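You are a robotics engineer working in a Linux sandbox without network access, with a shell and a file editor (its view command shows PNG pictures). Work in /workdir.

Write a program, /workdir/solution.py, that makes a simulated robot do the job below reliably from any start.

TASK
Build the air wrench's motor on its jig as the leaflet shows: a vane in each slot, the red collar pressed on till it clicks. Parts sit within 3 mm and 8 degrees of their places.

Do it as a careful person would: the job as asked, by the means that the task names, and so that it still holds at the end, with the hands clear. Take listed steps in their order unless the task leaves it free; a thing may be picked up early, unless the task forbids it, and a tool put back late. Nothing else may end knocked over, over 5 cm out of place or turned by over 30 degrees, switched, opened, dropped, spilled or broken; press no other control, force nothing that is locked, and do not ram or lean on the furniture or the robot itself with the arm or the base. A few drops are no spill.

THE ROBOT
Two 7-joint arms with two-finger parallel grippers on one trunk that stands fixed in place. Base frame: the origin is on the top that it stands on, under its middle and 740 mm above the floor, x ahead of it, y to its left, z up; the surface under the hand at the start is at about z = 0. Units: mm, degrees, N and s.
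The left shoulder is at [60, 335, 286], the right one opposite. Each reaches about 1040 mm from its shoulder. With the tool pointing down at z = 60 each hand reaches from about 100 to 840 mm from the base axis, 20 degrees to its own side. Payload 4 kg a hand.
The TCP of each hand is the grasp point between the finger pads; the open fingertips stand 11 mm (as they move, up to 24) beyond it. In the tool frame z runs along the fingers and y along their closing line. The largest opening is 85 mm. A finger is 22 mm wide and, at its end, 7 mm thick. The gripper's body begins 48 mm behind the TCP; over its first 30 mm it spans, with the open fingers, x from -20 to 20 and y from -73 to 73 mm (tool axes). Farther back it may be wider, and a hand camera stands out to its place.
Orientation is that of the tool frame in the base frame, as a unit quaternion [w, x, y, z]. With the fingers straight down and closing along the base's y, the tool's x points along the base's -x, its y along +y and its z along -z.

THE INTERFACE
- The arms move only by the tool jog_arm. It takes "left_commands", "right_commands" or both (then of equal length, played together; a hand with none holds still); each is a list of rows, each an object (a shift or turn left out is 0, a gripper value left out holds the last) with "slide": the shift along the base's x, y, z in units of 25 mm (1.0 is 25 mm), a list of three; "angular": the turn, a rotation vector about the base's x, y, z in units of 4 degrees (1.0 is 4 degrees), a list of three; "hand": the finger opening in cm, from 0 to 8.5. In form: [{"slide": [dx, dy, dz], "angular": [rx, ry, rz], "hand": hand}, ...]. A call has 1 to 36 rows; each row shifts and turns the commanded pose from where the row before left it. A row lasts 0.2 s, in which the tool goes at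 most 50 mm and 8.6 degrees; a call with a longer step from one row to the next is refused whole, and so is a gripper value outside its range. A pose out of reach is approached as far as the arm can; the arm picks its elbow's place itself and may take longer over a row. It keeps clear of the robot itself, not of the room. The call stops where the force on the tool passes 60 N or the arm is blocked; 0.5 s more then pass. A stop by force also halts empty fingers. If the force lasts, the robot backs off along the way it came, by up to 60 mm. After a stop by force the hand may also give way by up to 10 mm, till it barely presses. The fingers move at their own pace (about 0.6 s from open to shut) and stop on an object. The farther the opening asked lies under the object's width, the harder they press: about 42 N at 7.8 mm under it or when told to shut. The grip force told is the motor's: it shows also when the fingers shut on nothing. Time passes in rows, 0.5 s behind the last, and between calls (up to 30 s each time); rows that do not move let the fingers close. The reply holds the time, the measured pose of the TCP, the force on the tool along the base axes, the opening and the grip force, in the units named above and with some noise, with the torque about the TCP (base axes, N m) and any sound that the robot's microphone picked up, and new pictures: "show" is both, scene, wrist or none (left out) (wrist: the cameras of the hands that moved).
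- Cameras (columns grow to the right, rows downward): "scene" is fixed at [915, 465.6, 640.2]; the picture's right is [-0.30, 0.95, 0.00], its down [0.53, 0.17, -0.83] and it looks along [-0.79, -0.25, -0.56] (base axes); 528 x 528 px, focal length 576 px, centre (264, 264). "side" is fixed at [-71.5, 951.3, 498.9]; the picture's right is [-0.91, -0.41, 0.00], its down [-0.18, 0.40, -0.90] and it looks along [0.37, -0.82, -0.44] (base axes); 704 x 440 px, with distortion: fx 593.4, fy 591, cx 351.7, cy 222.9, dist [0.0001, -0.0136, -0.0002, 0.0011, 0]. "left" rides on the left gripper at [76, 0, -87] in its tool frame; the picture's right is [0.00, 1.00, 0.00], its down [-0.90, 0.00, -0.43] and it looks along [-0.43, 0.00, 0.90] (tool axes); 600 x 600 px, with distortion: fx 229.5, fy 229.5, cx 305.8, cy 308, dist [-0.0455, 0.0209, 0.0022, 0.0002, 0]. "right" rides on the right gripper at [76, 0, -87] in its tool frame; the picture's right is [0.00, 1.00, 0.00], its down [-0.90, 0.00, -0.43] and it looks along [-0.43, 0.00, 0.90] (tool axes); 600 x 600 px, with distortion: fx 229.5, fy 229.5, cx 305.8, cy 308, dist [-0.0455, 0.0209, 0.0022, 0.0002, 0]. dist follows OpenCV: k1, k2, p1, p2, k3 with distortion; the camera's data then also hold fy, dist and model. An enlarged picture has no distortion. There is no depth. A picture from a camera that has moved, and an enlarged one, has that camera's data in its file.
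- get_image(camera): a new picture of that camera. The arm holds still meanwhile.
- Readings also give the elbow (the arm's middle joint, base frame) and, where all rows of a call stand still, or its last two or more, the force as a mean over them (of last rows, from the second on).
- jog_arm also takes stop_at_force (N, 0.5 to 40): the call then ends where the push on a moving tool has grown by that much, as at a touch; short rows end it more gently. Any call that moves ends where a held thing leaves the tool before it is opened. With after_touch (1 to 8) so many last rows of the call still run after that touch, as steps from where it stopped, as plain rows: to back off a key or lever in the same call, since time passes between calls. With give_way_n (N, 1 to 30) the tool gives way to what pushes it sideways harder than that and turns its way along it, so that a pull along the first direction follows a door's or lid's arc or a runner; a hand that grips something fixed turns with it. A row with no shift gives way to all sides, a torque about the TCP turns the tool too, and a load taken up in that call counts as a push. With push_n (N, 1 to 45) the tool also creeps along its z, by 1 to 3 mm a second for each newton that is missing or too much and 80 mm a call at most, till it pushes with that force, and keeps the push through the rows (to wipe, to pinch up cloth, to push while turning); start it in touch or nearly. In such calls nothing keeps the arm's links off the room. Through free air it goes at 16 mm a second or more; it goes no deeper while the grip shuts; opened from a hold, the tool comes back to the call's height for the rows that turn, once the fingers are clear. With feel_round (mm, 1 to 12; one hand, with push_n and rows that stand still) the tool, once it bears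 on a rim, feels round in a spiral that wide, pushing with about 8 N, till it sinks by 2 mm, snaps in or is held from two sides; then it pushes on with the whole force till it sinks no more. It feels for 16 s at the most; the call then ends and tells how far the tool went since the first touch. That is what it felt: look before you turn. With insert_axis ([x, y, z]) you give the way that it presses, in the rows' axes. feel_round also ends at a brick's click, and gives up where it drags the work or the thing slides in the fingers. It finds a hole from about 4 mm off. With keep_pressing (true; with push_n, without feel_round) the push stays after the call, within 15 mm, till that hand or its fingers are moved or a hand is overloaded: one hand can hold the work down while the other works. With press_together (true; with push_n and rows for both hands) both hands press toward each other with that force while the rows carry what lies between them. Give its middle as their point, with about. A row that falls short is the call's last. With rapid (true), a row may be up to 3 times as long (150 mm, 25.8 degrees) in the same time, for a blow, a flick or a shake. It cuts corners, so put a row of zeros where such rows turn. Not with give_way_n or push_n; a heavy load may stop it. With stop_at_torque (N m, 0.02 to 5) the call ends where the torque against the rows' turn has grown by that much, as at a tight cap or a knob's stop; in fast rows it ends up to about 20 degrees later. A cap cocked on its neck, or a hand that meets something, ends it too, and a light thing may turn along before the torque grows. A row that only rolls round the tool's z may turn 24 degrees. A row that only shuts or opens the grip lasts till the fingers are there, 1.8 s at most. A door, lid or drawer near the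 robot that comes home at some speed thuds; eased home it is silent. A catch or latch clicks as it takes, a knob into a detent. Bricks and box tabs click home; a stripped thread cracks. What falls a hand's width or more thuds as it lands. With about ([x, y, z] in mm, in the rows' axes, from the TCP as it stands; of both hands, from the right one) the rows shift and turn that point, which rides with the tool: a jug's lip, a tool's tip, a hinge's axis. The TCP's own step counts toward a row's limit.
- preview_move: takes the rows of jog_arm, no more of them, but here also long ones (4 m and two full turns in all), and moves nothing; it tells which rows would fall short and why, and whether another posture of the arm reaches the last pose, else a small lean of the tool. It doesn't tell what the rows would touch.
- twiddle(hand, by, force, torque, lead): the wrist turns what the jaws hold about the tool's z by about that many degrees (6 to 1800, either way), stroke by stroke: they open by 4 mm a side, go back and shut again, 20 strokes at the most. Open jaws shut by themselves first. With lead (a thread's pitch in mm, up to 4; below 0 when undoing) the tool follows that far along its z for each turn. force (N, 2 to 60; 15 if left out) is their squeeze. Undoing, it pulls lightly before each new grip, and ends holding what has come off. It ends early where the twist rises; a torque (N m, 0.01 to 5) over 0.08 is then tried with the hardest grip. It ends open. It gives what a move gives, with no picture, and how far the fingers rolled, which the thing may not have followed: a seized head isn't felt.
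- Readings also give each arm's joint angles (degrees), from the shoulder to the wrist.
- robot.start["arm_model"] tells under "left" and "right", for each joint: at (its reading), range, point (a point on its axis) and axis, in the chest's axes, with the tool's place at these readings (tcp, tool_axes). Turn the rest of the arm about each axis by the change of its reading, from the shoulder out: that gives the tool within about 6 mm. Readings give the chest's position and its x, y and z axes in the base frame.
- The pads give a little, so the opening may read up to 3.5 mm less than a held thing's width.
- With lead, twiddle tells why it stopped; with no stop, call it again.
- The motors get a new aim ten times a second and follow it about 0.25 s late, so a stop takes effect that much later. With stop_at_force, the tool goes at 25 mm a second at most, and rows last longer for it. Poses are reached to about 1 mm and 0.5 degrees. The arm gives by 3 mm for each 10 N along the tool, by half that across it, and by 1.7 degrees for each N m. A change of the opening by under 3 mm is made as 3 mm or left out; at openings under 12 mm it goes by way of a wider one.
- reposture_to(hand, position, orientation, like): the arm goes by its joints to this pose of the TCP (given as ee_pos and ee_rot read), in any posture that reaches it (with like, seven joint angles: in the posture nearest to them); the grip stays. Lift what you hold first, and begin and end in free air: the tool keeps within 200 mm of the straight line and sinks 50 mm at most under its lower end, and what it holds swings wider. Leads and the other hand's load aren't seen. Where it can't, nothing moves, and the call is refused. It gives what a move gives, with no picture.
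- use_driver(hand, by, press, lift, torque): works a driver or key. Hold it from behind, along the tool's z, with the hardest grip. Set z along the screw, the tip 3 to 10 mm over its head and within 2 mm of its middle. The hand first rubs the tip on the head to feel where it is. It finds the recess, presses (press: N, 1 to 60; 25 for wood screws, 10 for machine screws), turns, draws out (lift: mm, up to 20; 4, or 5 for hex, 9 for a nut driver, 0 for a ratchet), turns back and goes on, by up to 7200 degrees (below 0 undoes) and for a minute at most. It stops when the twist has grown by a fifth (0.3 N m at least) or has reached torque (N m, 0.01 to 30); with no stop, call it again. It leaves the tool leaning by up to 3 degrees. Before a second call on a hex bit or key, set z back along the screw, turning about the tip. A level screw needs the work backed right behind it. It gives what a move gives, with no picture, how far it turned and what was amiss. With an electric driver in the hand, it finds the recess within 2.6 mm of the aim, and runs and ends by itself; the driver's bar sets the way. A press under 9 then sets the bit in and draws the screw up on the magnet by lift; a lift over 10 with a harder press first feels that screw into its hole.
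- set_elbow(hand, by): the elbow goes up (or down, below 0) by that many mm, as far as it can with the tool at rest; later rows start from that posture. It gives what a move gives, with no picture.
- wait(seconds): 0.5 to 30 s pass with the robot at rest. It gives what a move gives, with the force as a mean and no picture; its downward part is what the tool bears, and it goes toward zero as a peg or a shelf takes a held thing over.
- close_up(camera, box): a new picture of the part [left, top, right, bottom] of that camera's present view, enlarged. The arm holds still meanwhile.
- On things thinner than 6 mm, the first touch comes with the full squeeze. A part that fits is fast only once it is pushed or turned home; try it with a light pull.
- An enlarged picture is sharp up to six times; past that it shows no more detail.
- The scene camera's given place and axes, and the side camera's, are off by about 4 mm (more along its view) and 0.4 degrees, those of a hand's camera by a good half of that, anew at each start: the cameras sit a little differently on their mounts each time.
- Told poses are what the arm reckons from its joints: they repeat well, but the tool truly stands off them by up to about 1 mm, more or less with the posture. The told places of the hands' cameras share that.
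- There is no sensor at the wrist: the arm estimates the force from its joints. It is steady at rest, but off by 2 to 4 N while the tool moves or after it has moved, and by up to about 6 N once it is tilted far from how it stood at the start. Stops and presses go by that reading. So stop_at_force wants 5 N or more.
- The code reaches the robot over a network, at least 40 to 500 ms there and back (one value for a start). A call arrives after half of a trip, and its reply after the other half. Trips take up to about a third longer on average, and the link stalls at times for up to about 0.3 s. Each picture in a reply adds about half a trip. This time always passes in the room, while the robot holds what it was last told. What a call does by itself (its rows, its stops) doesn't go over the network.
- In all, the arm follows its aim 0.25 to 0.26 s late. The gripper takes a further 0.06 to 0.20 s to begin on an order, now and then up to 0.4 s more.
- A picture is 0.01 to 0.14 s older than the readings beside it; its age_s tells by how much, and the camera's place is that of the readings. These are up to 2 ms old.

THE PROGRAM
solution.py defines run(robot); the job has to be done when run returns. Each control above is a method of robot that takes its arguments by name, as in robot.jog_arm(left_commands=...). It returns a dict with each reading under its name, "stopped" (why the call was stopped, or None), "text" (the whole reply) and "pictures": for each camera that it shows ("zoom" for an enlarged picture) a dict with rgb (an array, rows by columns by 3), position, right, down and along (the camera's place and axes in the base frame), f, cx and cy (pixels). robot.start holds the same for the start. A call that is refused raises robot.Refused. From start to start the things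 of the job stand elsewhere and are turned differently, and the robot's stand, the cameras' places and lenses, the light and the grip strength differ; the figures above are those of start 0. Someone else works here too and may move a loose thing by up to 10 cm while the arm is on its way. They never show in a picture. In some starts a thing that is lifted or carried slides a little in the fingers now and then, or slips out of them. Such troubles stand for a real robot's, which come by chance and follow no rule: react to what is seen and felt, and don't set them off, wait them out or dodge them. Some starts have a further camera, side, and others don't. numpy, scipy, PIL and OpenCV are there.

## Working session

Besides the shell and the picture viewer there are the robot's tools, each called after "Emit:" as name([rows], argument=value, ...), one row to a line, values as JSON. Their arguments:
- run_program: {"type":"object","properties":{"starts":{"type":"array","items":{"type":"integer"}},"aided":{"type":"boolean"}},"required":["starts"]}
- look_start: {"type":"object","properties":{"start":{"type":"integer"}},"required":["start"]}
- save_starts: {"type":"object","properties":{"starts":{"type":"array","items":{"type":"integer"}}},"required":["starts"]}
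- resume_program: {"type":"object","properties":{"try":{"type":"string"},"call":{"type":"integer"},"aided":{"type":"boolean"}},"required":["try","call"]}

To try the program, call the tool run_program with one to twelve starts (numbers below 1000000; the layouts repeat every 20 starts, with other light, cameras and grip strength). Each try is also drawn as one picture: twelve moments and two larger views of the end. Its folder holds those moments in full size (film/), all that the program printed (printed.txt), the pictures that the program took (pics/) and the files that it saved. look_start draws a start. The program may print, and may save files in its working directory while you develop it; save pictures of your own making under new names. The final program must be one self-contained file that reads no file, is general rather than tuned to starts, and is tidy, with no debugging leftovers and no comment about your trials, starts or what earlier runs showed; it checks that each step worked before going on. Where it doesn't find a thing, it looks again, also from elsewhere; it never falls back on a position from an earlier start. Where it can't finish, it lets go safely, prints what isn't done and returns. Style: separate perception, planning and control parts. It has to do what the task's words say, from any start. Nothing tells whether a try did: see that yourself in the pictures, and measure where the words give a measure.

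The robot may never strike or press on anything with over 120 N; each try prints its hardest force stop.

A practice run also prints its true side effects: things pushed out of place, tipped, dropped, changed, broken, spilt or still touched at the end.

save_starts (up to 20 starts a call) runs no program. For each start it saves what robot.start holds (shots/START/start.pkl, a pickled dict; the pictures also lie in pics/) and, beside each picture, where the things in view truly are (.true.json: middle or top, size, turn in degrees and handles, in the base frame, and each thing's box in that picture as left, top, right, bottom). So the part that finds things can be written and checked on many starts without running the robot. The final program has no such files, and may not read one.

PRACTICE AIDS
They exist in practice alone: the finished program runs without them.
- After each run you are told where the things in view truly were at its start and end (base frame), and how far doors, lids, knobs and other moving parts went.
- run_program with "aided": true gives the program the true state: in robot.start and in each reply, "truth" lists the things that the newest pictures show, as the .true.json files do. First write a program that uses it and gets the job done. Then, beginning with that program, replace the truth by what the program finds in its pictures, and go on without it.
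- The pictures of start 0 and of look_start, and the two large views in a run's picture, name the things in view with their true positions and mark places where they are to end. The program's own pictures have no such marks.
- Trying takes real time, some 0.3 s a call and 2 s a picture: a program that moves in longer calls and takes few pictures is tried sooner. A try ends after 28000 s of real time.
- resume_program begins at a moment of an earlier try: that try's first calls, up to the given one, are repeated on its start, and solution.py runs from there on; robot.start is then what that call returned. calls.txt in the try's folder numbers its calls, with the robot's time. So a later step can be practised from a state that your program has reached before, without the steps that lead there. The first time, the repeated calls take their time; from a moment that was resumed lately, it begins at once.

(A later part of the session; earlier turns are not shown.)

```bash
cd /workdir && cat src/42_job.py
```

```text
# ======================================================================================
# Control: the job
# ======================================================================================

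class Job:
    TRIES = 20
    NUDGES = ((0, 0), (0, 0), (0.7, 0), (-0.7, 0), (0, 0.7), (0, -0.7))    # in the tool's x and y, after each miss
    PAST_GATE = 4.5
    LEEWAY = 1.8          # how far from its seat a part may end
    PRESSING_FORCE = 50.0
    SHAFT_GAP = 15.5      # the opening with which the fingers press beside the shaft

    def __init__(self, robot):
        self.crew = Crew(robot)
        self.bench, self.scout = self.crew.bench, Scout(self.crew)
        # What went wrong with the present part: bad tool poses, counts of mishaps, and where it was lost.
        self.shunned, self.misses, self.last_seen = [], Counter(), None

    def do(self):
        self.scout.survey()
        for part in self.bench.parts:
            self.build_in(part)

    def build_in(self, part):
        self.shunned, self.misses = [], Counter()
        for arm in self.crew.arms.values():
            arm.clicked = False
        for _ in range(self.TRIES):
            note("==", part.kind.name, part.angle, checkpoint(self))
            try:
                if part.pose is None:
                    self.find(part)
                if not part.inserted:
                    self.bring(part)
                if part.inserted:
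                    self.secure(self.crew.arms[self.crew.busy], part)
                    part.built = True
                    return
            except Setback as setback:
                print(f"{part.kind.name}: {setback}")
                note("SETBACK", setback)
                self.take_stock(part)
        raise Unfinished(f"the {part.kind.name} won't go in")

    def lose(self, part, where):
        part.pose, part.inserted, self.last_seen = None, False, origin(where)
        self.misses["lost"] += 1

    def find(self, part):
        """Looks for a part that is lost. A push fit may turn out to be started in its seat."""
        self.scout.search(self.last_seen, fell=self.misses["slip"] > 0 or self.misses["lost"] > 1)
        part.inserted = (part.kind.pressed and not part.fallen and self.bench.off_seat(part, part.pose) < 2.5
                         and part.pose[2, 3] < mouth_of(part.kind) - 2)

    def take_stock(self, part):
        """After a setback: if the part has left the fingers, makes out where to look for it first."""
        arm = self.crew.holder()
        if arm is None or arm.grips(arm.load_width):
            return
        where, arm.load = arm.pose @ arm.held, None
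        self.misses["slip"] += 1
        if self.bench.off_seat(part, where) < 5 and not part.kind.pressed:
            part.pose, part.inserted = where, True
        elif part.fallen or apart(where, part.pose) > 30:
            self.lose(part, where)
        arm.grip(arm.load_width + RELEASE_GAP)

    @contextmanager
    def making_for(self, arm, tool):
        """If the moves in this block don't get through, the tool pose isn't planned for again."""
        try:
            yield
        except Setback:
            if arm.load is None or arm.grips(arm.load_width):
                self.shunned.append((arm.side, tool))
            raise

    def planner(self, part, arm=None):
        reaches = self.crew.reaches if arm is None else {arm.side: arm.reach}
        return Planner(self.bench, part, reaches, self.crew.busy, self.shunned)

    def plan_onward(self, arm, to_motor):
        """The best way on for the part as it sits in the fingers, or None."""
        return self.planner(arm.load, arm).from_hand(Grasp(arm.pose @ arm.held, arm.held, arm.load_width), to_motor)

    def bring(self, part):
        """Takes the part into the motor or, if it can't go there as it is held, to where it can be taken better."""
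        arm = self.crew.holder() or self.take(part)
        ready = part.kind is DOWEL or (not part.fallen and self.misses["gate"] < 3)
        plan = self.plan_onward(arm, to_motor=True) if ready else None
        if plan is None:
            self.put_down(arm)
            self.misses["gate"] = 0
        else:
            self.insert(arm, plan)

    def secure(self, arm, part):
        """Presses the part home if it is a push fit, and makes sure that it sits as it should."""
        there = not part.kind.pressed or self.press_home(arm, part)
        pose = self.scout.check_seat(arm, part, fell=self.misses["slip"] > 0) if there else None
        if pose is None:
            self.lose(part, self.bench.seat(part))
            raise Setback("it isn't in the motor")
        part.pose = pose
        if pose[2, 3] > part.kind.seat + self.LEEWAY or tilt_of(pose) > 3:
            part.inserted, part.pose = False, upright(origin(pose), heading(pose))
            raise Setback("it stands proud")

    def take(self, part):
        """Picks the part up, if possible so that it can go straight into the motor. Gives the arm that has it."""
        plan = self.planner(part).from_bench()
        if plan is None:
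            self.shunned = []
            self.lose(part, part.pose)
            raise Setback("there is no way to take it")
        note("plan", plan.side, round(plan.cost, 1), "lean", round(180 - tilt_of(plan.grasp.tool)), round(180 - tilt_of(plan.place)), "width", plan.grasp.width, plan.opening, "goal", origin(plan.goal), round(tilt_of(plan.goal)))
        arm, grasp = self.crew.use(plan.side), plan.grasp
        with self.making_for(arm, grasp.tool):
            self.crew.travel(arm, hover_over(part.kind, grasp, plan.opening), plan.opening)
            lift = straight(arm.aim, raised(grasp.tool, TRAVEL_HEIGHT + 5), 35)
            if not (self.crew.could_carry(arm, part, plan) if part.fallen else arm.can_follow(lift)):
                raise Setback("the arm couldn't carry it from there")
        if not part.fallen:
            grasp = replace(grasp, pose=self.scout.confirm(arm, part))
            if grasp.pose is None:
                self.lose(part, part.pose)
                raise Setback("it isn't where it was")
        part.pose = grasp.pose
        with self.making_for(arm, grasp.tool):
            self.close_on(arm, part, grasp, plan.opening)
        arm.load, arm.held, arm.load_width = part, grasp.held.copy(), grasp.width
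        arm.held[[0, 2], 3] = (inverse(arm.pose) @ part.pose)[[0, 2], 3]
        note("ref", reference(self, arm))
        arm.rise(arm.shape().at(arm.aim).bottom + 20)
        return arm

    def close_on(self, arm, part, grasp, opening):
        """Comes down around the part and shuts the fingers. For a thin one they first feel for what it lies on."""
        tool, thin = grasp.tool, part.fallen and part.kind in (DOWEL, VANE)
        advance = gripper_shape(opening).at(tool).bottom - gripper_shape(grasp.width).at(tool).bottom    # as they shut
        near, lowest = raised(tool, 3), raised(tool, -(advance + 2.5) * thin)
        arm.glide(raised(hover_over(part.kind, grasp, opening), 6 - HOVER))
        touched = not arm.feel_along(straight(arm.aim, near, 4) + straight(near, lowest, 1))
        if touched or thin:
            note("touch", touched, "at", arm.pose[2, 3] - tool[2, 3], "advance", advance)
            if arm.pose[2, 3] > tool[2, 3] + 1.5:
                self.lose(part, part.pose)
                raise Setback("the fingers met something on their way down")
            arm.jog([raised(arm.pose, advance + 0.3)])
        arm.grip(0)
        if not arm.grips(grasp.width):
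            arm.grip(opening)
            self.lose(part, part.pose)
            raise Setback("the fingers didn't close on it")

    def put_down(self, arm):
        """Puts the part on a free spot of the bench, upright if possible, to be taken anew."""
        part, plan = arm.load, self.plan_onward(arm, to_motor=False)
        if plan is None:
            raise Unfinished(f"there is no place to put the {part.kind.name} down")
        note("put down", origin(plan.goal), round(tilt_of(plan.goal)), "lean", round(180 - tilt_of(plan.place)))
        with self.making_for(arm, plan.place):
            self.crew.travel(arm, raised(plan.place, 14))
        self.lower(arm, raised(plan.goal, -5))
        note("lowered", origin(arm.pose @ arm.held), origin(plan.goal))
        self.let_go(arm, upright(origin(plan.goal), heading(plan.goal)))
        if tilt_of(plan.goal) > 3:
            self.lose(part, plan.goal)

    def insert(self, arm, plan):
        """Takes the part in the fingers down into the motor and lets it go."""
        part, kind = arm.load, arm.load.kind
        with self.making_for(arm, plan.place):
            self.crew.travel(arm, lookout(self.bench, arm.reach, kind, plan.goal, arm.held))
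        self.scout.check_hold(arm)
        plan = self.plan_onward(arm, to_motor=True)
        if plan is None:
            raise Setback("it has slid too far in the fingers")
        goal = plan.goal
        way = gates(self.bench, part, goal, {mark: self.scout.sight(arm, mark) for mark in MARKS[kind]})
        arm.glide(raised(way[0], (arm.aim @ arm.held)[2, 3] - way[0][2, 3]) @ inverse(arm.held), 20)
        for number, gate in enumerate(way):
            self.pass_gate(arm, number, gate, goal[2, 3])
        last = raised(way[-1], goal[2, 3] - way[-1][2, 3])
        self.set_down(arm, last, 1.5 if goal[2, 3] < kind.seat + 1 else 0.0, tight=kind.pressed)
        part.inserted = True

    def lower(self, arm, pose, force=Arm.TOUCH):
        """Takes the part in the fingers down to this pose, unless it touches."""
        tool = pose @ inverse(arm.held)
        if arm.aim[2, 3] > tool[2, 3] + 0.3:
            sideways = length((origin(tool) - origin(arm.aim))[:2])
            near = blend(tool, arm.aim, min(1.0, 3.0 / apart(tool, arm.aim)))
            arm.feel_along(straight(arm.aim, near, 1.5 if sideways > 1.5 else 4) + straight(near, tool, 0.8), force)

    def pass_gate(self, arm, name, gate, lowest):
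        """Takes the part through one narrow place, and makes sure that it is through."""
        nudge = self.NUDGES[self.misses[name] % len(self.NUDGES)]
        gate = shift(*(nudge[0] * direction(heading(arm.aim) + 180) + nudge[1] * direction(heading(arm.aim) + 90))) @ gate
        above, last = (arm.aim @ arm.held)[2, 3] - gate[2, 3], gate[2, 3] - lowest < self.PAST_GATE
        # It lines up early, for the dowel is loose in its hole and easiest to set upright from high up.
        for height in [above - 8] * int(above > 13) + [2] + [-self.PAST_GATE] * (not last):
            self.lower(arm, raised(gate, height))
        if not last and self.highest_edge(arm) > gate[2, 3] - 1.8:
            self.misses.update([name, "gate"])
            self.draw_out(arm)
            raise Setback("it didn't go in")

    def highest_edge(self, arm):
        """The height of the held part's underside. A wide one swings in the fingers before anything is felt."""
        if arm.load.kind.period != 360 and not arm.load.fallen:
            return (arm.pose @ arm.held)[2, 3]
        pose = self.scout.check_hold(arm)
        return pose[2, 3] + min(PIN_OFFSET, arm.load.kind.width / 2) * np.sin(np.radians(tilt_of(pose)))

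    def set_down(self, arm, pose, beyond, tight=False):
        """Lowers the part to this pose, or up to beyond it till it touches, and lets it go.

        A tight part is only started, as far as a light push takes it.
        """
        self.lower(arm, raised(pose, -beyond), 2 * Arm.TOUCH if tight else Arm.TOUCH)
        note("lowered", origin(arm.pose @ arm.held), origin(pose))
        if not tight and self.highest_edge(arm) > pose[2, 3] + 1.5:
            arm.feel_round()
            note("felt", origin(arm.pose @ arm.held), origin(pose))
            if self.highest_edge(arm) > pose[2, 3] + 1.5:
                self.misses["gate"] += 1
                self.draw_out(arm)
                raise Setback("it sticks on its way down")
        self.let_go(arm, pose)

    def let_go(self, arm, pose):
        arm.load.pose, arm.load = pose, None
        arm.grip(arm.load_width + RELEASE_GAP)
        arm.rise(TRAVEL_HEIGHT)

    def draw_out(self, arm):
        """Sets the part upright and lifts it clear."""
        pose = arm.aim @ arm.held
        level = upright(origin(pose) + [0, 0, 3], heading(pose))
        arm.follow(straight(arm.aim, level @ inverse(arm.held), 1))
        arm.rise(TRAVEL_HEIGHT - 6)

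    def press_home(self, arm, part):
        """Presses a part down to its seat with the fingertips. Tells whether they found it started there."""
        kind = part.kind
        opening = 0.0 if kind is DOWEL else self.SHAFT_GAP
        home = pressing_pose(self.bench, part, opening, arm.reach, arm.aim @ turn(z=70 * self.misses["press"]))
        self.crew.travel(arm, raised(home, TRAVEL_HEIGHT - kind.top), opening)
        if kind is not DOWEL:
            home[:2, 3] = self.scout.sight(arm, "shaft")[:2, 3]
        arm.glide(raised(home, TRAVEL_HEIGHT - 4 - kind.top))
        touched = not arm.feel_along(straight(arm.aim, raised(home, -3), 1.5))
        note("touch", arm.pose[2, 3] - home[2, 3])
        started = touched and kind.seat + arm.pose[2, 3] - home[2, 3] < mouth_of(kind) - 0.7
        lowest = home[2, 3] - 3
        proud = arm.press(self.PRESSING_FORCE, lowest, lowest if kind is COLLAR else home[2, 3] + 1) - home[2, 3] if started else -3
        note("pressed", proud, arm.clicked)
        arm.rise(TRAVEL_HEIGHT)
        if proud > self.LEEWAY or (kind is COLLAR and started and not arm.clicked):
            self.misses["press"] += 1
            raise Setback("it isn't home yet")
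        return proud > -3

    def clear(self):
        """Takes the hands away, after putting down what they still hold."""
        arm = self.crew.holder()
        if arm is not None:
            try:
                self.put_down(arm)
            except (Setback, Unfinished) as reason:
                print(f"Setting it down where it is: {reason}.")
        if arm is not None and arm.load is not None:
            arm.feel_along(straight(arm.aim, raised(arm.aim, -arm.shape().at(arm.aim).bottom), 4))
            self.let_go(arm, arm.pose @ arm.held)
        for arm in self.crew.arms.values():
            if not arm.parked:
                self.crew.park(arm)


def run(robot):
    job = Job(robot)
    for step in (job.do, job.clear):
        try:
            step()
        except (Unfinished, Setback, robot.Refused) as reason:
            print(f"Stopped: {reason}.")
    left = [part.kind.name for part in job.bench.parts if not part.built]
    print("Not built in: " + ", ".join(left) + "." if left else "The motor is built.")
```

```bash
cd /workdir && cat src/40_arm.py
```

```text
# ======================================================================================
# Control: one arm and its camera
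# ======================================================================================

class Setback(Exception):
    """A step went wrong in a way that another try may mend."""


class Arm:
    MOST_ROWS = 36
    TOUCH = 7.0    # the growth in force that counts as a touch
    AXIAL_GIVE, SIDE_GIVE, OUTWARD_GIVE = 0.3, 0.15, 0.1    # mm for each N

    def __init__(self, robot, side):
        self.robot, self.side = robot, side
        start = robot.start
        second_joint = np.array(start["arm_model"][side]["point"][1])
        self.reach = Reach(start["chest position"] + second_joint @ np.array(start["chest axes"]))
        self._read(start)
        self.aim, self._readings = self.pose, 1    # the commanded pose, from which rows count
        self.load, self.held = None, None          # the part in the fingers, and its pose in the tool frame
        self.load_width = 0.0
        self.parked = self.clicked = False
        self.camera = Camera(self)

    def _read(self, reply):
        w, x, y, z = reply[f"{self.side}_ee_rot"]
        self.pose = shift(*reply[f"{self.side}_ee_pos"])
        self.pose[:3, :3] = Rotation.from_quat([x, y, z, w]).as_matrix()
        self.opening = float(reply[f"{self.side}_gripper_width"])
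        self.force = np.array(reply[f"{self.side}_wrist_force"], float)
        self.joints, self.elbow = reply[f"{self.side}_joint angles"], reply[f"{self.side}_elbow"]

    @property
    def roll(self):
        """The tool's turn against the arm, on the side of 0 on which the last joint stands."""
        by_joint = 180 + self.joints[6] * (1 if self.side == "right" else -1)
        return by_joint + wrapped(self.reach.roll(self.pose) - by_joint)

    def shape(self):
        """The hand with its load, in the tool frame."""
        hand = hand_shape(float(np.clip(round(self.opening), 0, 85)))
        return hand if self.load is None else hand + part_shape(self.load.kind).at(self.held)

    def _rows(self, poses):
        return [{"slide": ((origin(pose) - origin(before)) / 25).tolist(),
                 "angular": (rotation_vector(pose @ inverse(before)) / 4).tolist()}
                for before, pose in zip([self.aim] + poses, poses)]

    def can_follow(self, poses):
        every = -(-len(poses) // (self.MOST_ROWS - 1))
        rows = self._rows(poses[::-every][::-1])
        return "fall short" not in self.robot.preview_move(**{f"{self.side}_commands": rows})["text"]

    def jog(self, poses, opening=None, **options):
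        """Takes the tool through the poses, a row for each, till it is stopped. Gives the last reply."""
        poses = [row for before, pose in zip([self.aim] + poses, poses) for row in straight(before, pose, 45)]
        for first in range(0, len(poses), self.MOST_ROWS):
            chunk = poses[first:first + self.MOST_ROWS]
            rows = self._rows(chunk)
            if opening is not None:
                rows[0]["hand"] = min(opening, 85.0) / 10
            reply = self.robot.jog_arm(**{f"{self.side}_commands": rows}, **options)
            self._read(reply)
            self.clicked |= any(sound in reply["text"] for sound in ("click", "snap"))
            self.aim, self._readings = (self.pose, 1) if reply["stopped"] else (chunk[-1], self._readings)
            if self.load is not None and not self.grips(self.load_width):
                raise Setback("it slipped out of the fingers")
            if reply["stopped"]:
                break
        return reply

    def is_at(self, pose):
        return apart(self.pose, pose) < 2.5 and angle_between(self.pose, pose) < 2.0

    def follow(self, poses, opening=None):
        """Takes the tool through poses in free air."""
        goal = poses[-1]
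        stopped = self.jog(poses, opening)["stopped"]
        if not self.is_at(goal):
            self.aim, self._readings = self.pose, 1
            if not stopped and apart(self.pose, goal) < 25:
                stopped = self.jog(straight(self.aim, goal, 4))["stopped"]
        if stopped or not self.is_at(goal):
            self.aim = self.pose
            raise Setback(f"the {self.side} arm didn't get through: {stopped or 'out of reach'}")
        # The commanded pose isn't told; each reading scatters about it.
        self._readings = min(self._readings + 1, 6)
        self.aim = blend(self.aim, self.pose, 1 / self._readings)

    def glide(self, goal, step=12.0):
        """A straight move through free air that ends slowly, for the arm is exact only when slow."""
        near = blend(goal, self.aim, min(1.0, 3.0 / max(apart(goal, self.aim), 1e-6)))
        self.follow(straight(self.aim, near, step) + straight(near, goal, 1.0))

    def feel_along(self, poses, force=TOUCH):
        """A slow move that ends at a touch. Tells whether it got to the end untouched."""
        return not self.jog(poses, stop_at_force=force)["stopped"] and self.is_at(poses[-1])

    def rise(self, height):
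        """Goes straight up, slowly at first, till the hand and its load are above this height."""
        by = height - self.shape().at(self.aim).bottom
        if by > 0:
            first = raised(self.aim, min(by, 12))
            self.follow(straight(self.aim, first, 4) + (straight(first, raised(self.aim, by), 12) if by > 12 else []))

    def raise_elbow(self):
        """The elbow sinks to one side as the tool turns; this brings it back up."""
        lack = self.reach.elbow_height(self.pose) - self.elbow[2]
        if lack > 20:
            self._read(self.robot.set_elbow(hand=self.side, by=float(lack - 4)))

    def unwind(self):
        """Goes back to the plain posture; the tool strays meanwhile and needs room."""
        x, y, z, w = Rotation.from_matrix(self.aim[:3, :3]).as_quat().tolist()
        try:
            self._read(self.robot.reposture_to(hand=self.side, position=origin(self.aim).tolist(), orientation=[w, x, y, z],
                                               like=[float(angle) for angle in self.reach.joints(self.aim)]))
        except self.robot.Refused:
            return
        self.aim, self._readings = self.pose, 1

    def grip(self, opening):
        self.jog([self.aim], opening)

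    def grips(self, width):
        """Whether the fingers stand as far apart as they would on a thing of this width."""
        return abs(self.opening - width + 0.4) < min(2.5, width / 2)

    def feel_round(self):
        """From a touch, lets the load find its way down in a small spiral."""
        self.jog([self.aim] * 2, push_n=10.0, feel_round=3.0, insert_axis=[0, 0, -1])
        self.aim, self._readings = raised(self.pose, -10 * self.AXIAL_GIVE), 0

    def press(self, force, lowest, home):
        """From a touch, pushes straight down with up to this force. Gives the height that the TCP reached.

        It ends early at a click, at the lowest height, or when the tool stands still at or below home.
        Under load the arm gives upward and outward from its shoulder; the aim makes up for both.
        """
        start, rest, outward = origin(self.pose), self.force, direction(self.reach.azimuth(self.pose))
        heights = [np.inf, np.inf, start[2]]
        for _ in range(30):
            load, bottomed = self.force - rest, heights[-1] < home and heights[-3] - heights[-1] < 0.4
            if self.clicked or bottomed or load[2] > force - 2 or heights[-1] < lowest:
                break
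            more = min(force - load[2], 8.0)
            stray = (origin(self.pose) - start - self.SIDE_GIVE * load) * [1, 1, 0]
            step = -more * (self.OUTWARD_GIVE * outward + [0, 0, self.AXIAL_GIVE]) - 0.5 * stray
            stopped = self.jog(straight(self.aim, shift(*step) @ self.aim, 1.2))["stopped"]
            heights.append(self.pose[2, 3])
            if stopped:
                break
        self.jog(straight(self.aim, shift(*(start + [0, 0, 1] - origin(self.aim))) @ self.aim, 2.5))
        return min(heights)


class Camera:
    """The camera on an arm's hand."""
    SHARPEST = 6.0    # the greatest enlargement that shows more

    def __init__(self, arm):
        self.arm, self.correction = arm, np.eye(4)
        self.jig = None    # the jig's pose as this arm reckons it; the two arms differ a little
        self.latest = self._wide(arm.robot.start)
        self.mount = inverse(arm.pose) @ self.latest.told

    def _wide(self, reply):
        view = View(reply["pictures"][self.arm.side], self.correction)
        view.hide(gripper_shape(round(self.arm.opening)).at(self.arm.pose).outlines)
        return view

    def wide(self):
        self.latest = self._wide(self.arm.robot.get_image(camera=self.arm.side))
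        return self.latest

    def close(self, point, size):
        """An enlarged picture that shows about size mm around the point."""
        pose, lens = self.arm.pose @ self.mount @ self.correction, self.latest
        side = min(lens.rgb.shape[:2])
        depth = max((point - origin(pose)) @ pose[:3, 2], 20.0)
        span = int(np.clip(size * lens.focal[0] / depth, side / self.SHARPEST, side))
        left, top = np.clip(lens.project(point, pose) - span / 2, 0, side - span).astype(int).tolist()
        reply = self.arm.robot.close_up(camera=self.arm.side, box=[left, top, left + span, top + span])
        return View(reply["pictures"]["zoom"], self.correction, lens.mat)


class Crew:
    """The two arms at the bench: one works while the other is parked."""

    def __init__(self, robot):
        self.arms = {side: Arm(robot, side) for side in ("left", "right")}
        self.reaches = {side: arm.reach for side, arm in self.arms.items()}
        self.bench = Bench([reach.shoulder for reach in self.reaches.values()])
        self.busy = None

    def holder(self):
        return next((arm for arm in self.arms.values() if arm.load is not None), None)

    def obstacles(self, arm, load=None):
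        others = [other.shape().at(other.pose) for other in self.arms.values() if other is not arm]
        return self.bench.things(without=load or arm.load) + others

    def _route(self, arm, goal):
        return route(arm.reach, arm.aim, arm.roll, goal, arm.shape(), self.obstacles(arm), arm.load is not None)

    def travel(self, arm, goal, opening=None):
        """Takes the tool to the goal, above all that stands on the bench."""
        way = self._route(arm, goal)
        if way is not None and (abs(arm.joints[2]) > 75 or not arm.can_follow(way[0] + way[1])):
            self._unwind(arm)
            way = self._route(arm, goal)
            way = way if way is not None and arm.can_follow(way[0] + way[1]) else None
        if way is None:
            raise Setback(f"the {arm.side} arm has no way there")
        arm.follow(way[0], opening)
        arm.raise_elbow()
        if way[1]:
            arm.follow(way[1])

    def could_carry(self, arm, part, plan):
        """Whether the arm, from just above the part, can follow the whole plan."""
        pick, goal = plan.grasp.tool, raised(plan.place, 20)
        body = hand_shape(plan.grasp.width) + part_shape(part.kind).at(plan.grasp.held)
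        way = route(arm.reach, pick, arm.roll, goal, body, self.obstacles(arm, part), False)
        return way is not None and arm.can_follow([pick] + way[0] + way[1])

    def _unwind(self, arm):
        """Sorts the arm's joints out, high up and where its upper arm stands nearly upright."""
        azimuth = arm.reach.azimuth(arm.aim)
        for swing in (0, 25, -25, 50, -50):
            spot = arm.reach.shoulder + 340 * direction(azimuth + swing)
            tool = pointing_down([*spot[:2], 290], azimuth + swing + np.clip(arm.roll, 45, 315))
            if arm.shape().at(tool).gaps(self.obstacles(arm), far=60).min() < 60:
                continue
            way = self._route(arm, tool)
            if way is not None and arm.can_follow(way[0] + way[1]):
                arm.follow(way[0] + way[1])
                arm.raise_elbow()
                arm.unwind()
                return

    def park(self, arm):
        """Swings the arm out to its own side, as far as there is room."""
        for azimuth in np.array([85, 60, 35, 10, -15]) * np.sign(arm.reach.shoulder[1]):
            for out, height in ((360, 220), (290, 200), (230, 200)):
                spot = arm.reach.shoulder + out * direction(azimuth)
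                tool = pointing_down([*spot[:2], height], azimuth + np.clip(arm.roll, 100, 260))
                if arm.shape().at(tool).gaps(self.obstacles(arm)).min() < 20:
                    continue
                way = self._route(arm, tool)
                if way is not None and max(pose[2, 3] for pose in way[0]) < 400:
                    self.travel(arm, tool)
                    if abs(arm.joints[2]) > 12:
                        arm.unwind()
                    arm.parked = True
                    return
        raise Setback(f"there is no room to park the {arm.side} arm")

    def use(self, side):
        """The arm of this side, with the other one out of its way."""
        for other in self.arms.values():
            if other.side != side and not other.parked:
                self.park(other)
        arm, self.busy = self.arms[side], side
        arm.parked = False
        if arm.camera.jig is not None:
            self.bench.fixtures["jig"] = arm.camera.jig
        return arm
```

```bash
cd /workdir && cat src/30_room.py src/31_plans.py
```

```text
# ======================================================================================
# Planning: the room that things take
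# ======================================================================================

POLE_SHAPE = post(52, 0, 70) + box((-114, 74), (-32, 32), (0, 110)) + post(34, 0, 900)
ARM_BASE_SHAPE = post(58, 0, 360)
LEAFLET_SHAPE = box((-12, 60), (-LEAFLET_WIDTH / 2 - 12, LEAFLET_WIDTH / 2 + 12), (0, 340)).at(
    turn(y=np.degrees(np.arctan2(LEAFLET_DEPTH, LEAFLET_HEIGHT))))
WALL_SHAPE = box((0, 100), (-900, 900), (0, 415))


def bolt_heads(x, y, top, radius):
    return joined([post(radius, 0, top).at(shift(i * x, j * y)) for i in (-1, 1) for j in (-1, 1)])


BOLT_SHAPES = {"jig": bolt_heads(35, 45, 13.2, 4.8), "rack": bolt_heads(16.5, 95, 7.6, 3.2), "stand": bolt_heads(22.5, 57, 7.6, 3.4)}
FIXTURE_SHAPES = {
    "jig": box((-40, 40), (-50, 50), (0, 10)) + post(36.2, 0, JIG_RIM),
    "rack": box((-22, 22), (-100, 100), (0, 5)) + box((-12, 12), (-90, 90), (0, RACK_TOP)),
    "stand": box((-28, 28), (-62, 62), (0, 5)) + box((-18, 18), (-50, 50), (0, STAND_TOP)),
}


@dataclass(eq=False)
class Part:
    kind: Kind
    angle: float = 0.0          # its turn in the built motor
    pose: np.ndarray = None     # None while it isn't known where it is
    inserted: bool = False      # it has been let go into the motor
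    built: bool = False         # it has been found to sit right there

    @property
    def fallen(self):
        return tilt_of(self.pose) > 3


class Bench:
    """What is known about the things on the bench."""

    def __init__(self, shoulders):
        self.fixtures = {}
        self.parts = ([Part(kind) for kind in (DOWEL, BRONZE)] + [Part(ROTOR, SLOT_ANGLES[0]), Part(CYLINDER)]
                      + [Part(VANE, angle) for angle in SLOT_ANGLES] + [Part(kind) for kind in (ALLOY, BEARING, COLLAR)])
        self.robot = [POLE_SHAPE] + [ARM_BASE_SHAPE.at(shift(x, y)) for x, y, _ in shoulders]

    @property
    def jig(self):
        return self.fixtures["jig"]

    def part(self, kind):
        return next(part for part in self.parts if part.kind is kind)

    def seat(self, part):
        """The part's pose in the built motor."""
        out = {DOWEL: PIN_OFFSET, VANE: VANE_RADIUS}.get(part.kind, 0.0)
        return self.jig @ turn(z=part.angle) @ shift(x=out, z=part.kind.seat)

    def off_seat(self, part, pose):
        """How far to the side of the part's seat this pose is."""
        return length((origin(pose) - origin(self.seat(part)))[:2])

    def enter(self, thing, pose):
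        """Notes where a thing has been found."""
        if thing not in FIXTURE_SHAPES:
            next(part for part in self.parts if part.kind is thing and part.pose is None).pose = pose
            return
        self.fixtures[thing] = pose
        kind, pockets = {"rack": (VANE, RACK_POCKETS), "stand": (DOWEL, (STAND_POCKET,))}.get(thing, (None, ()))
        poses = sorted((pose @ shift(y=y, z=POCKET_FLOOR) @ turn(z=90) for y in pockets), key=lambda each: apart(each, self.jig))
        for part, pocket in zip([part for part in self.parts if part.kind is kind], poses):
            part.pose = pocket

    def motor(self, without=None):
        """The shapes of the parts that are built in and stick out."""
        return [part_shape(part.kind).at(self.seat(part)) for part in self.parts
                if part.built and part is not without and part.kind is not VANE]

    def surroundings(self):
        """The shapes of the robot's trunk, the leaflet and the wall behind it."""
        if "leaflet" not in self.fixtures:
            return self.robot
        leaflet = self.fixtures["leaflet"]
        wall = upright(origin(leaflet @ shift(x=LEAFLET_DEPTH)), heading(self.jig))
        return self.robot + [LEAFLET_SHAPE.at(leaflet), WALL_SHAPE.at(wall)]

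    def holders(self):
        """The shapes of the jig, the rack and the stand."""
        return [shape.at(self.fixtures[name]) for name, shape in FIXTURE_SHAPES.items() if name in self.fixtures]

    def things(self, without=None):
        """The shapes of all that stands on the bench; those of loose parts with some room to spare."""
        return self.surroundings() + self.holders() + self.motor(without) + [
            part_shape(part.kind, 2.5).at(part.pose) for part in self.parts
            if part is not without and not part.built and part.pose is not None]

    def scenery(self):
        """All the known shapes, each with the colour that it shows; small things come with a seam around them."""
        seen = [(shape.at(self.fixtures[name] @ shift(z=0.5)), "steel") for name, shape in BOLT_SHAPES.items() if name in self.fixtures]
        seen += [(shape, "dull") for shape in self.holders()]
        seen += [(post(5.5, 0, JIG_RIM + 0.5).at(self.jig @ shift(x=PIN_OFFSET)), "any")]
        seen += [(part_shape(part.kind, 1.5 * (part.kind is VANE)).at(part.pose), part.kind.colour)
                 for part in self.parts if part.pose is not None]
        return seen + [(shape, "any") for shape in self.surroundings()]


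# ======================================================================================
# Planning: reach, grasps and routes
# ======================================================================================

TRAVEL_HEIGHT = 128.0    # all that stands on the bench is lower, but for the leaflet
HOVER = 14.0             # from a part's top to the fingertips, for the last look at it
APPROACH_GAPS = (14.0, 6.0)    # how much wider than a part the fingers come down around it
RELEASE_GAP = 9.0


def pointing_down(position, yaw, lean=0.0):
    """A tool pose; the camera is on the side opposite to yaw, and leaning lowers it."""
    return upright(position, yaw) @ turn(y=180 - lean)


def raised(pose, by):
    return shift(z=by) @ pose


def wrist_of(tool):
    return tool[:3, 3] - WRIST_BEHIND * tool[:3, 2]


class Reach:
    """What one arm can reach with its elbow up."""
    UPPER_ARM, FOREARM = 420.8, 314.4
    NEAREST, FARTHEST = 254.0, 722.0    # from the shoulder to the wrist

    def __init__(self, shoulder):
        self.shoulder = np.asarray(shoulder, float)
        # The arm keeps this far from the trunk's pole and from the other arm's base.
        self.columns = ((np.zeros(2), 105.0), (self.shoulder[:2] * [1, -1], 140.0))

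    def azimuth(self, tool):
        return bearing_of(wrist_of(tool) - self.shoulder)

    def roll(self, tool):
        """The tool's turn against the arm; the last joint can't take it through 0."""
        return (heading(tool) - self.azimuth(tool)) % 360

    def _slopes(self, tool):
        """How steeply the upper arm and the forearm rise, in radians."""
        to_wrist = wrist_of(tool) - self.shoulder
        span, upper, fore = length(to_wrist), self.UPPER_ARM, self.FOREARM
        cosines = np.array([upper ** 2 + span ** 2 - fore ** 2, fore ** 2 + span ** 2 - upper ** 2]) / [upper, fore]
        return np.arcsin(to_wrist[2] / span) + np.arccos(np.clip(cosines / (2 * span), -1, 1)) * [1, -1]

    def elbow_height(self, tool):
        return self.shoulder[2] + self.UPPER_ARM * np.sin(self._slopes(tool)[0])

    def joints(self, tool):
        """About the joint angles of the plain posture for this pose."""
        upper, fore = np.degrees(self._slopes(tool))
        sense = -np.sign(self.shoulder[1])
        return [sense * self.azimuth(tool), 90 - upper, 0, upper - fore, 0, 90 + fore, sense * (self.roll(tool) - 180)]

    def strain(self, tool):
        """How awkward the pose is: 0 at ease, infinite out of reach."""
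        to_wrist = wrist_of(tool) - self.shoulder
        span, roll, azimuth = length(to_wrist), abs(self.roll(tool) - 180), bearing_of(to_wrist)
        lean = 180 - tilt_of(tool)
        if not self.NEAREST < span < self.FARTHEST or roll > 158 or abs(azimuth) > 140 or length(to_wrist[:2]) < 150 or lean > 66:
            return np.inf
        spare = np.inf
        for column, room in self.columns:
            offset = column - self.shoulder[:2]
            share = np.clip(offset @ to_wrist[:2] / (to_wrist[:2] @ to_wrist[:2]), 0, 1)
            spare = min(spare, length(offset - share * to_wrist[:2]) - room)
        slope = self._slopes(tool)[1]
        forearm = np.cos(slope) * direction(azimuth) + [0, 0, np.sin(slope)]
        flex = np.degrees(np.arccos(np.clip(forearm @ tool[:3, 2], -1, 1)))
        if flex > 110 or spare < 0:
            return np.inf
        excess = [(340 - span) / 55, (span - 620) / 70, (roll - 105) / 35, (abs(azimuth) - 85) / 35, (flex - 95) / 12,
                  (25 - spare) / 12, (lean - 35) / 15]
        return float(np.sum(np.maximum(excess, 0) ** 2))


@dataclass
class Grasp:
    pose: np.ndarray    # the part's pose; a reversible part has two
    held: np.ndarray    # its pose in the tool frame
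    width: float
    dislike: float = 0.0

    @cached_property
    def tool(self):
        return self.pose @ inverse(self.held)


def upright_grasps(kind, pose):
    for spin in range(0, 360, 180 if kind is VANE else 15):
        # With its hole on the closing line, a part can't swing in the fingers if it misses the dowel.
        swing = 5 * abs(direction(spin)[0]) if kind.period == 360 else 0.0
        for lean in (0, 10, -10, 20, -20, 30, -30):
            # A leaning hand takes a flat part with the low corners of its fingers.
            corner = 6.0 * np.sign(lean) if kind.flat else 0.0
            for offset in {VANE: (8.0, -8.0), BRONZE: (corner,) if lean else (4.0, -4.0)}.get(kind, (corner,)):
                height = kind.tips + FINGER_HALF_WIDTH * abs(np.sin(np.radians(lean)))
                tool = turn(z=spin) @ pointing_down([offset, 0, height], 0, lean) @ shift(z=-tip_reach(kind.width))
                yield Grasp(pose, inverse(tool), kind.width, swing + 4 * (lean != 0) + abs(lean) / 5 + (lean / 15) ** 2)


def fallen_grasps(kind, pose):
    """The fingers come down on either side of the part's axis. They lean along it, so that they
    can stand it up by leaning the other way. A slim part they may also turn as they shut."""
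    slim, level = kind in (DOWEL, VANE), abs(pose[2, 2]) > 0.995
    width = kind.width if kind is VANE and abs(pose[2, 1]) < abs(pose[2, 0]) else 2 * max(kind.bulk)[0]
    ways = (pose, kind.turned_over(pose))[:1 + kind.reversible]
    attitudes = [(0, lean) for lean in (0, 10, -10, 25, -25, 35, -35, 45, -45, 55, -55, -65)]
    attitudes += [(skew, lean) for skew in (22, -22) for lean in (0, 12, -12, -25) if slim]
    for way, share, (skew, lean) in product(ways, (0.8, 0.65, 0.5, 0.92) if slim else (0.5,), attitudes):
        point = moved(way, [0, 0, share * kind.height])
        way = shift(*point) @ turn(z=skew) @ shift(*-point) @ way
        deepest = min(5.0 if slim or kind.flat else 9.0, point[2] - 0.8)
        for spin, sink in product(range(0, 360, 30 if level else 180), {deepest, min(deepest, 1.6), min(deepest, 0.7)}):
            # The pads' lowest corner goes below the axis.
            corner = pointing_down(point - [0, 0, sink], bearing_of(way[:3, 2]) + spin, lean)
            tool = corner @ shift(x=-FINGER_HALF_WIDTH * np.sign(lean), z=-tip_reach(width))
            yield Grasp(way, inverse(tool) @ way, width, deepest - sink + abs(skew) / 3 + 40 * (share - 0.72) ** 2 + 3 * (share > 0.9))
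    if kind in (VANE, CYLINDER) and abs(tilt_of(pose) - 90) < 20:
        # Where there is no room beside the part, its ends will do to move it.
        x, y, z = kind.middle(pose)
        tips = [x, y, max(z - 9, part_shape(kind).at(pose).bottom + 0.8)]
        for spin, aside in product((90, 270), (0, 9, -9, 12, -12)):
            tool = pointing_down(tips, bearing_of(pose[:3, 2]) + spin) @ shift(x=aside, z=-tip_reach(kind.height))
            yield Grasp(pose, inverse(tool) @ pose, kind.height, 3 + (aside / 7) ** 2)


def hover_over(kind, grasp, opening):
    """The tool pose straight above the grasp from which the part is last looked at."""
    top = part_shape(kind).at(grasp.pose).points[:, 2].max()
    return raised(grasp.tool, top + HOVER - hand_shape(opening).at(grasp.tool).bottom)


def crowding(tool, openings, things, least=1.2):
    """How tight it is for the hand: 0 in the open, infinite with less than the least gap."""
    hands = [hand_shape(opening).at(tool) for opening in openings]
    if min(hand.bottom for hand in hands) < min(least, 0.5) or WRIST_SHAPE.at(tool).bottom < 6:
        return np.inf
    gaps = np.min([hand.gaps(things) for hand in hands], axis=0)
    return np.inf if gaps.min() < least else float(np.sum(4 * np.exp(-gaps[gaps < 20] / 4)))


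def effort(reach, tool):
    """The strain of the pose and of the way up from it."""
    return max(reach.strain(tool), reach.strain(raised(tool, 70)))


def seat_goals(bench, part):
    """The poses in which a part may be let go into the motor, with how little they are liked."""
    kind = part.kind
    # The fingers can't follow a vane into its slot or the bearing into its recess; beside the
    # dowel they have to stay higher still. These parts slide down the rest of the way.
    lifts = {VANE: (6.8, 9.5, 13, 18, 25, 28.5, 32), BEARING: (6.4, 8, 10)}.get(kind, (0.0, 2.5))
    return [(lift - lifts[0] if kind is VANE else 5 * (lift - lifts[0]), raised(bench.seat(part) @ turn(z=spin), lift))
            for lift in lifts for spin in np.arange(0, 360, kind.period or 15)]


def free_spots(bench, part, reaches, count=3):
    """Places on the bench with room around them, with how little they are liked."""
    things, spots, chosen = bench.things(without=part), [], []
    for x in range(-160, 161, 40):
        for y in range(-280, 281, 40):
            spot = bench.jig @ shift(x, y)
            room = post(35, 0, 60).at(spot).gaps(things, far=60).min()
            ease = min(reach.strain(pointing_down([*origin(spot)[:2], 40], reach.azimuth(spot) + 180)) for reach in reaches.values())
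            if room > 20 and ease < 1:
                spots.append(((60 - room) / 8 + np.hypot(x, y) / 200 + apart(spot, part.pose) / 200 + 3 * ease, spot))
    for dislike, spot in sorted(spots, key=lambda each: each[0]):
        if len(chosen) < count and all(apart(spot, other) > 70 for _, other in chosen):
            chosen.append((dislike, spot))
    return chosen


def resting_goals(kind, pose, closing, spots):
    """Poses in which a part may be put down to be taken anew, with how little they are liked.

    The part is turned about the closing line of the fingers: best till it is upright, else till a
    flat one will tip over by itself, else till it lies. An upright one is turned as it will be built in.
    """
    axis, tilt = pose[:3, 2], tilt_of(pose)
    signed = np.degrees(np.arctan2(np.cross([0, 0, 1], axis) @ closing, axis[2]))
    ends = [(0.0, 0.0)] * (kind is not DOWEL)
    if kind.flat:
        ends += [(8 + end / 6, end * sense) for end in (20, 45, 68) if end < tilt - 15 for sense in (1, -1)]
    elif tilt > 3:
        ends += [(25.0, 90.0), (25.0, -90.0)]
    for dislike, end in ends if abs(axis @ closing) < 0.7 else [(25.0, signed)]:
        turned = turn(*((end - signed) * closing)) @ pose
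        turned = upright([0, 0, 0], -heading(turned)) @ shift(*-kind.middle(turned)) @ turned
        turned = raised(turned, -part_shape(kind).at(turned).bottom)
        for spot_dislike, spot in spots:
            for spin in range(-180, 180, 30):
                askew = abs(spin) / 15 if kind.period == 360 and tilt < 3 else 0.0
                yield dislike + spot_dislike + askew, spot @ turn(z=spin) @ turned


@dataclass
class Transfer:
    """One way to take a part and bring it to a goal."""
    cost: float
    side: str
    grasp: Grasp
    opening: float      # of the fingers as they come down
    goal: np.ndarray    # the part's pose where it is let go

    @property
    def place(self):
        return self.goal @ inverse(self.grasp.held)


class Planner:
    """Finds the best way to take a part and to let it go again."""

    def __init__(self, bench, part, reaches, busy_side, shunned):
        """shunned lists the tool poses that have proved bad, each with its arm's side."""
        self.bench, self.part, self.reaches, self.busy_side, self.shunned = bench, part, reaches, busy_side, shunned
        self.things, self._crowdings = bench.things(without=part), {}

    def _effort(self, side, tool):
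        if any(side == other and apart(tool, bad) < 40 and angle_between(tool, bad) < 22 for other, bad in self.shunned):
            return np.inf
        return effort(self.reaches[side], tool)

    def _crowding(self, tool, openings, least):
        key = (np.round(tool, 1) + 0.0).tobytes(), openings, least
        if key not in self._crowdings:
            self._crowdings[key] = crowding(tool, openings, self.things, least)
        return self._crowdings[key]

    def _starts(self):
        """Transfers without a goal: the ways to take the part, best first."""
        part, starts = self.part, []
        for grasp in (fallen_grasps if part.fallen else upright_grasps)(part.kind, part.pose):
            costs = {side: self._effort(side, grasp.tool) + grasp.dislike + 2.0 * (side != self.busy_side) for side in self.reaches}
            for gap in APPROACH_GAPS if min(costs.values()) < np.inf else ():
                tight = self._crowding(grasp.tool, (grasp.width, grasp.width + gap), 0.3 if part.fallen else 1.2)
                if tight < np.inf:
                    starts += [Transfer(cost + tight + APPROACH_GAPS[0] - gap, side, grasp, grasp.width + gap, None)
                               for side, cost in costs.items() if cost < np.inf]
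                    break
        return sorted(starts, key=lambda start: start.cost)

    def _best(self, starts, goals_for, in_hand):
        """The best transfer that begins in one of these ways, or None."""
        best, bound = None, np.inf
        for start in starts:
            reach, grasp = self.reaches[start.side], start.grasp
            for dislike, goal in sorted(goals_for(grasp), key=lambda each: each[0]) if start.cost < bound else ():
                if start.cost + dislike >= bound:
                    break
                place = goal @ inverse(grasp.held)
                # A slot is best seen from outside.
                behind = self.part.kind is VANE and goal[2, 3] > 1 and place[:2, 0] @ (origin(goal) - origin(self.bench.jig))[:2] < 0
                cost = (start.cost + dislike + self._effort(start.side, place) + 3 * behind
                        + abs(reach.roll(place) - reach.roll(grasp.tool)) / (60 if in_hand else 200))
                if cost < bound:
                    cost += self._crowding(place, (grasp.width, grasp.width + RELEASE_GAP), -0.5 if in_hand else 1.2)
                if cost < bound:
                    best, bound = Transfer(cost, start.side, grasp, start.opening, goal), cost
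        return best

    def _to_motor(self, starts, in_hand):
        goals = seat_goals(self.bench, self.part)
        return self._best(starts, lambda grasp: goals, in_hand)

    def _to_bench(self, starts, in_hand):
        spots = free_spots(self.bench, self.part, self.reaches)
        return self._best(starts, lambda grasp: resting_goals(self.part.kind, grasp.pose, grasp.tool[:3, 1], spots), in_hand)

    def from_bench(self):
        """The best way to take the part; if possible it leads straight into the motor."""
        starts = self._starts()
        direct = not self.part.fallen or self.part.kind is DOWEL    # the dowel can't be stood up on the bench
        return (self._to_motor(starts, False) if direct else None) or self._to_bench(starts, False)

    def from_hand(self, grasp, to_motor):
        """The best way on for a part that is in the fingers of the busy arm."""
        starts = [Transfer(0.0, self.busy_side, grasp, grasp.width, None)]
        return self._to_motor(starts, True) if to_motor else self._to_bench(starts, True)


def lookout(bench, arm_reach, kind, goal, held):
    """The tool pose from which the camera sees, past the part in the fingers, what it has to meet."""
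    built = max([JIG_RIM] + [part.kind.top for part in bench.parts if part.built])
    tool = raised(goal, built + 9 - goal[2, 3]) @ inverse(held)
    away = direction(heading(tool))
    for back in np.array([1.0, 0.6, 0.3]) * (62 if kind.width > 40 else 40):
        if arm_reach.strain(shift(*(back * away)) @ tool) < arm_reach.strain(tool) + 3:
            return shift(*(back * away)) @ tool
    return tool


# What each kind of part has to meet on its way in.
MARKS = {DOWEL: ("jig",), BRONZE: ("jig", DOWEL), ROTOR: ("plate",), CYLINDER: ("plate", ROTOR, DOWEL), VANE: (ROTOR,),
         ALLOY: ("shaft", DOWEL), BEARING: ("shaft",), COLLAR: ("shaft",)}


def gates(bench, part, goal, marks):
    """The narrow places on the way in, each as the pose in which the part's underside passes it.

    marks holds the poses of what the part has to meet, as they were just measured.
    """
    def at(pose, z, yaw=heading(goal)):
        return upright([*origin(pose)[:2], z], yaw)

    def over_dowel(yaw):
        return at(marks[DOWEL], DOWEL.top, yaw) @ shift(x=-PIN_OFFSET)

    kind = part.kind
    shoulder = ROTOR.seat + ROTOR_SHOULDER
    if kind is DOWEL:
        return [at(marks["jig"] @ shift(x=PIN_OFFSET), JIG_FLOOR)]
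    if kind is BRONZE:
        return [over_dowel(heading(goal)), at(marks["jig"], JIG_RIM)]
    if kind is ROTOR:
        return [at(marks["plate"], BRONZE.top)]
    if kind is CYLINDER:
        # The bore is off centre: on the dowel's side it only just clears the rotor.
        return [over_dowel(heading(goal)), at(marks[ROTOR], shoulder) @ shift(x=0.7), at(marks["plate"], BRONZE.top)]
    if kind is VANE:
        wanted = heading(bench.jig) + part.angle
        slot = wrapped(heading(marks[ROTOR]) - wanted, ROTOR.period)
        room = 0.0 if abs(part.angle) < 60 else 0.3
        # Once it is in, the vane takes the rotor round to where the leaflet has it.
        return [at(at(marks[ROTOR], 0, wanted + off) @ shift(x=VANE_RADIUS + room), z, heading(goal) + off)
                for off, z in ((slot, shoulder), (0.0, shoulder - 14))]
    if kind is ALLOY:
        yaw = bearing_of(origin(marks[DOWEL]) - origin(marks["shaft"]))
        between = blend(at(marks["shaft"], DOWEL.top, yaw), over_dowel(yaw), 0.5)
        return [at(blend(at(marks["shaft"], 0, yaw), between, 0.5), ROTOR.top, yaw), between]
    return [at(marks["shaft"], ROTOR.top)]


def mouth_of(kind):
    """The height at which a push fit's underside meets its hole or its shaft."""
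    return JIG_FLOOR if kind is DOWEL else ROTOR.top


def pressing_pose(bench, part, opening, reach, present):
    """The tool pose whose fingertips rest on the part's top once it is home, turned little from the present one."""
    top, dowel = origin(bench.seat(part) @ shift(z=part.kind.height)), part_shape(DOWEL).at(bench.seat(bench.part(DOWEL)))

    def cost(tool):
        tight = 0.0 if part.kind is DOWEL else crowding(tool, (opening,), [dowel])
        return effort(reach, tool) + tight + abs(reach.roll(tool) - reach.roll(present)) / 100

    return min((pointing_down(top + [0, 0, tip_reach(opening)], heading(present) + spin) for spin in range(0, 360, 15)), key=cost)


def viewpoints(target, height, reaches, things, yaws=range(0, 360, 30)):
    """Tool poses at this height whose camera looks steeply down at the target, as (cost, side, pose), best first."""
    found = []
    for yaw in yaws:
        for ahead in (30, 30 + 0.3 * height, 30 - 0.3 * height):
            tool = pointing_down([*target[:2], height], yaw) @ shift(x=-ahead)
            if hand_shape(85).at(tool).gaps(things).min() > 12:
                found += [(reach.strain(tool) + abs(ahead - 30) / 40 + abs(reach.roll(tool) - 180) / 500, side, tool)
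                          for side, reach in reaches.items()]
    return sorted((each for each in found if each[0] < np.inf), key=lambda each: each[0])


def vantage(target, azimuth, reach, things, roll):
    """A tool pose whose camera looks down at the target at a slant, from this side. None if there is none.

    Of the possible ones it is the nearest to the given roll.
    """
    eye = (target + 125 * direction(azimuth))[:2]
    tools = [pointing_down([*eye, 150], azimuth + yaw) @ shift(x=-CAMERA_BEHIND) for yaw in range(60, 301, 30)]
    costs = [reach.strain(tool) + abs(reach.roll(tool) - roll) / 60 for tool in tools]
    return next((tools[k] for k in np.argsort(costs) if costs[k] < np.inf and hand_shape(85).at(tools[k]).gaps(things).min() > 12), None)


def blend(start, goal, share, sweep=0.0):
    """The pose a share of the way to the goal; sweep is the turn about the vertical on that way."""
    rest = rotation_vector(turn(z=-sweep) @ goal @ inverse(start))
    pose = turn(z=share * sweep) @ turn(*(share * rest)) @ start
    pose[:3, 3] = origin(start) + share * (origin(goal) - origin(start))
    return pose


def straight(start, goal, step, sweep=0.0):
    """Poses on the straight way to the goal, at most step apart."""
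    count = int(np.ceil(max(apart(start, goal) / step, max(abs(sweep), angle_between(start, goal)) / 8.0, 1) - 1e-6))
    return [blend(start, goal, (k + 1) / count, sweep) for k in range(count)]


def route(reach, start, roll, goal, body, things, loaded):
    """A free way for the tool as two lists of poses: up and across, then down. None if there is none.

    roll is the tool's present turn against the arm, and body the shape of the hand with its load.
    """
    step = 20.0 if loaded else 35.0

    def level(tool, height):
        return raised(tool, max(0.0, height - body.at(tool).bottom))

    def roomier(tool):
        """The pose a little to the side that is farthest from all things."""
        aside = [tool] + [shift(*(60 * direction(angle))) @ tool for angle in range(0, 360, 45)]
        return max(aside, key=lambda each: body.at(each).gaps(things, far=60).min() - min(reach.strain(each), 99))

    def across(first, second, bow):
        """The wrist swings round the shoulder, the more so the greater the bow."""
        swing = reach.azimuth(second) - reach.azimuth(first)
        radii = [length((wrist_of(tool) - reach.shoulder)[:2]) for tool in (first, second)]
        count = int(max(apart(first, second), np.radians(abs(swing)) * max(radii)) / step) + 1
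        sweep = swing + reach.roll(second) - roll - wrapped(reach.roll(first) - reach.roll(start))
        count = max(count, len(straight(first, second, step, sweep)))
        poses = []
        for share in np.arange(1, count + 1) / count:
            tool = blend(first, second, share, sweep)
            to_wrist = wrist_of(tool) - reach.shoulder
            bowed = (1 - bow) * length(to_wrist[:2]) + bow * np.interp(share, (0, 1), radii)
            needed = np.sqrt(max((reach.NEAREST + 8) ** 2 - to_wrist[2] ** 2, 150.0 ** 2))
            out = max(bowed, min(needed, *radii)) * direction(reach.azimuth(first) + share * swing)
            poses.append(shift(*(out - to_wrist)[:2]) @ tool)
        return poses

    def ways(up, over):
        bows = (1.0, 0.5, 0.0, -0.7)
        yield from ([up] + across(up, over, bow) for bow in bows)
        first, second = roomier(up), roomier(over)
        yield from ([up] + straight(up, first, step) + across(first, second, bow) + straight(second, over, step) for bow in bows)

    def gap(tool):
        return body.at(tool).gaps(things).min()

    def lowest(tool):
        """How low the tool can go from here and still pass well above what is below."""
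        while body.at(tool).bottom > 33 and reach.strain(raised(tool, -8)) < np.inf and gap(raised(tool, -8)) > 13:
            tool = raised(tool, -8)
        return tool[2, 3]

    def low(poses):
        """The same way, taken low so that a load can't fall far."""
        heights = [lowest(tool) for tool in poses]
        heights[0], heights[-1] = max(heights[0], start[2, 3]), max(heights[-1], goal[2, 3])
        return [raised(tool, max(heights[max(k - 1, 0):k + 2]) - tool[2, 3]) for k, tool in enumerate(poses)]

    for height in TRAVEL_HEIGHT + np.array([0, 60, 130, 310]):
        up, over = level(start, height), level(goal, height)
        least = max(0.0, min(12.0, gap(up) - 0.5, gap(over) - 0.5))
        for poses in ways(up, over):
            if all(gap(tool) >= least for tool in poses):
                poses = low(poses) if loaded else poses
                rise = straight(start, poses[0], step) + poses[:1] if apart(start, poses[0]) > 1 else []
                return rise + poses[1:], straight(poses[-1], goal, step) if apart(poses[-1], goal) > 1 else []
    return None
```

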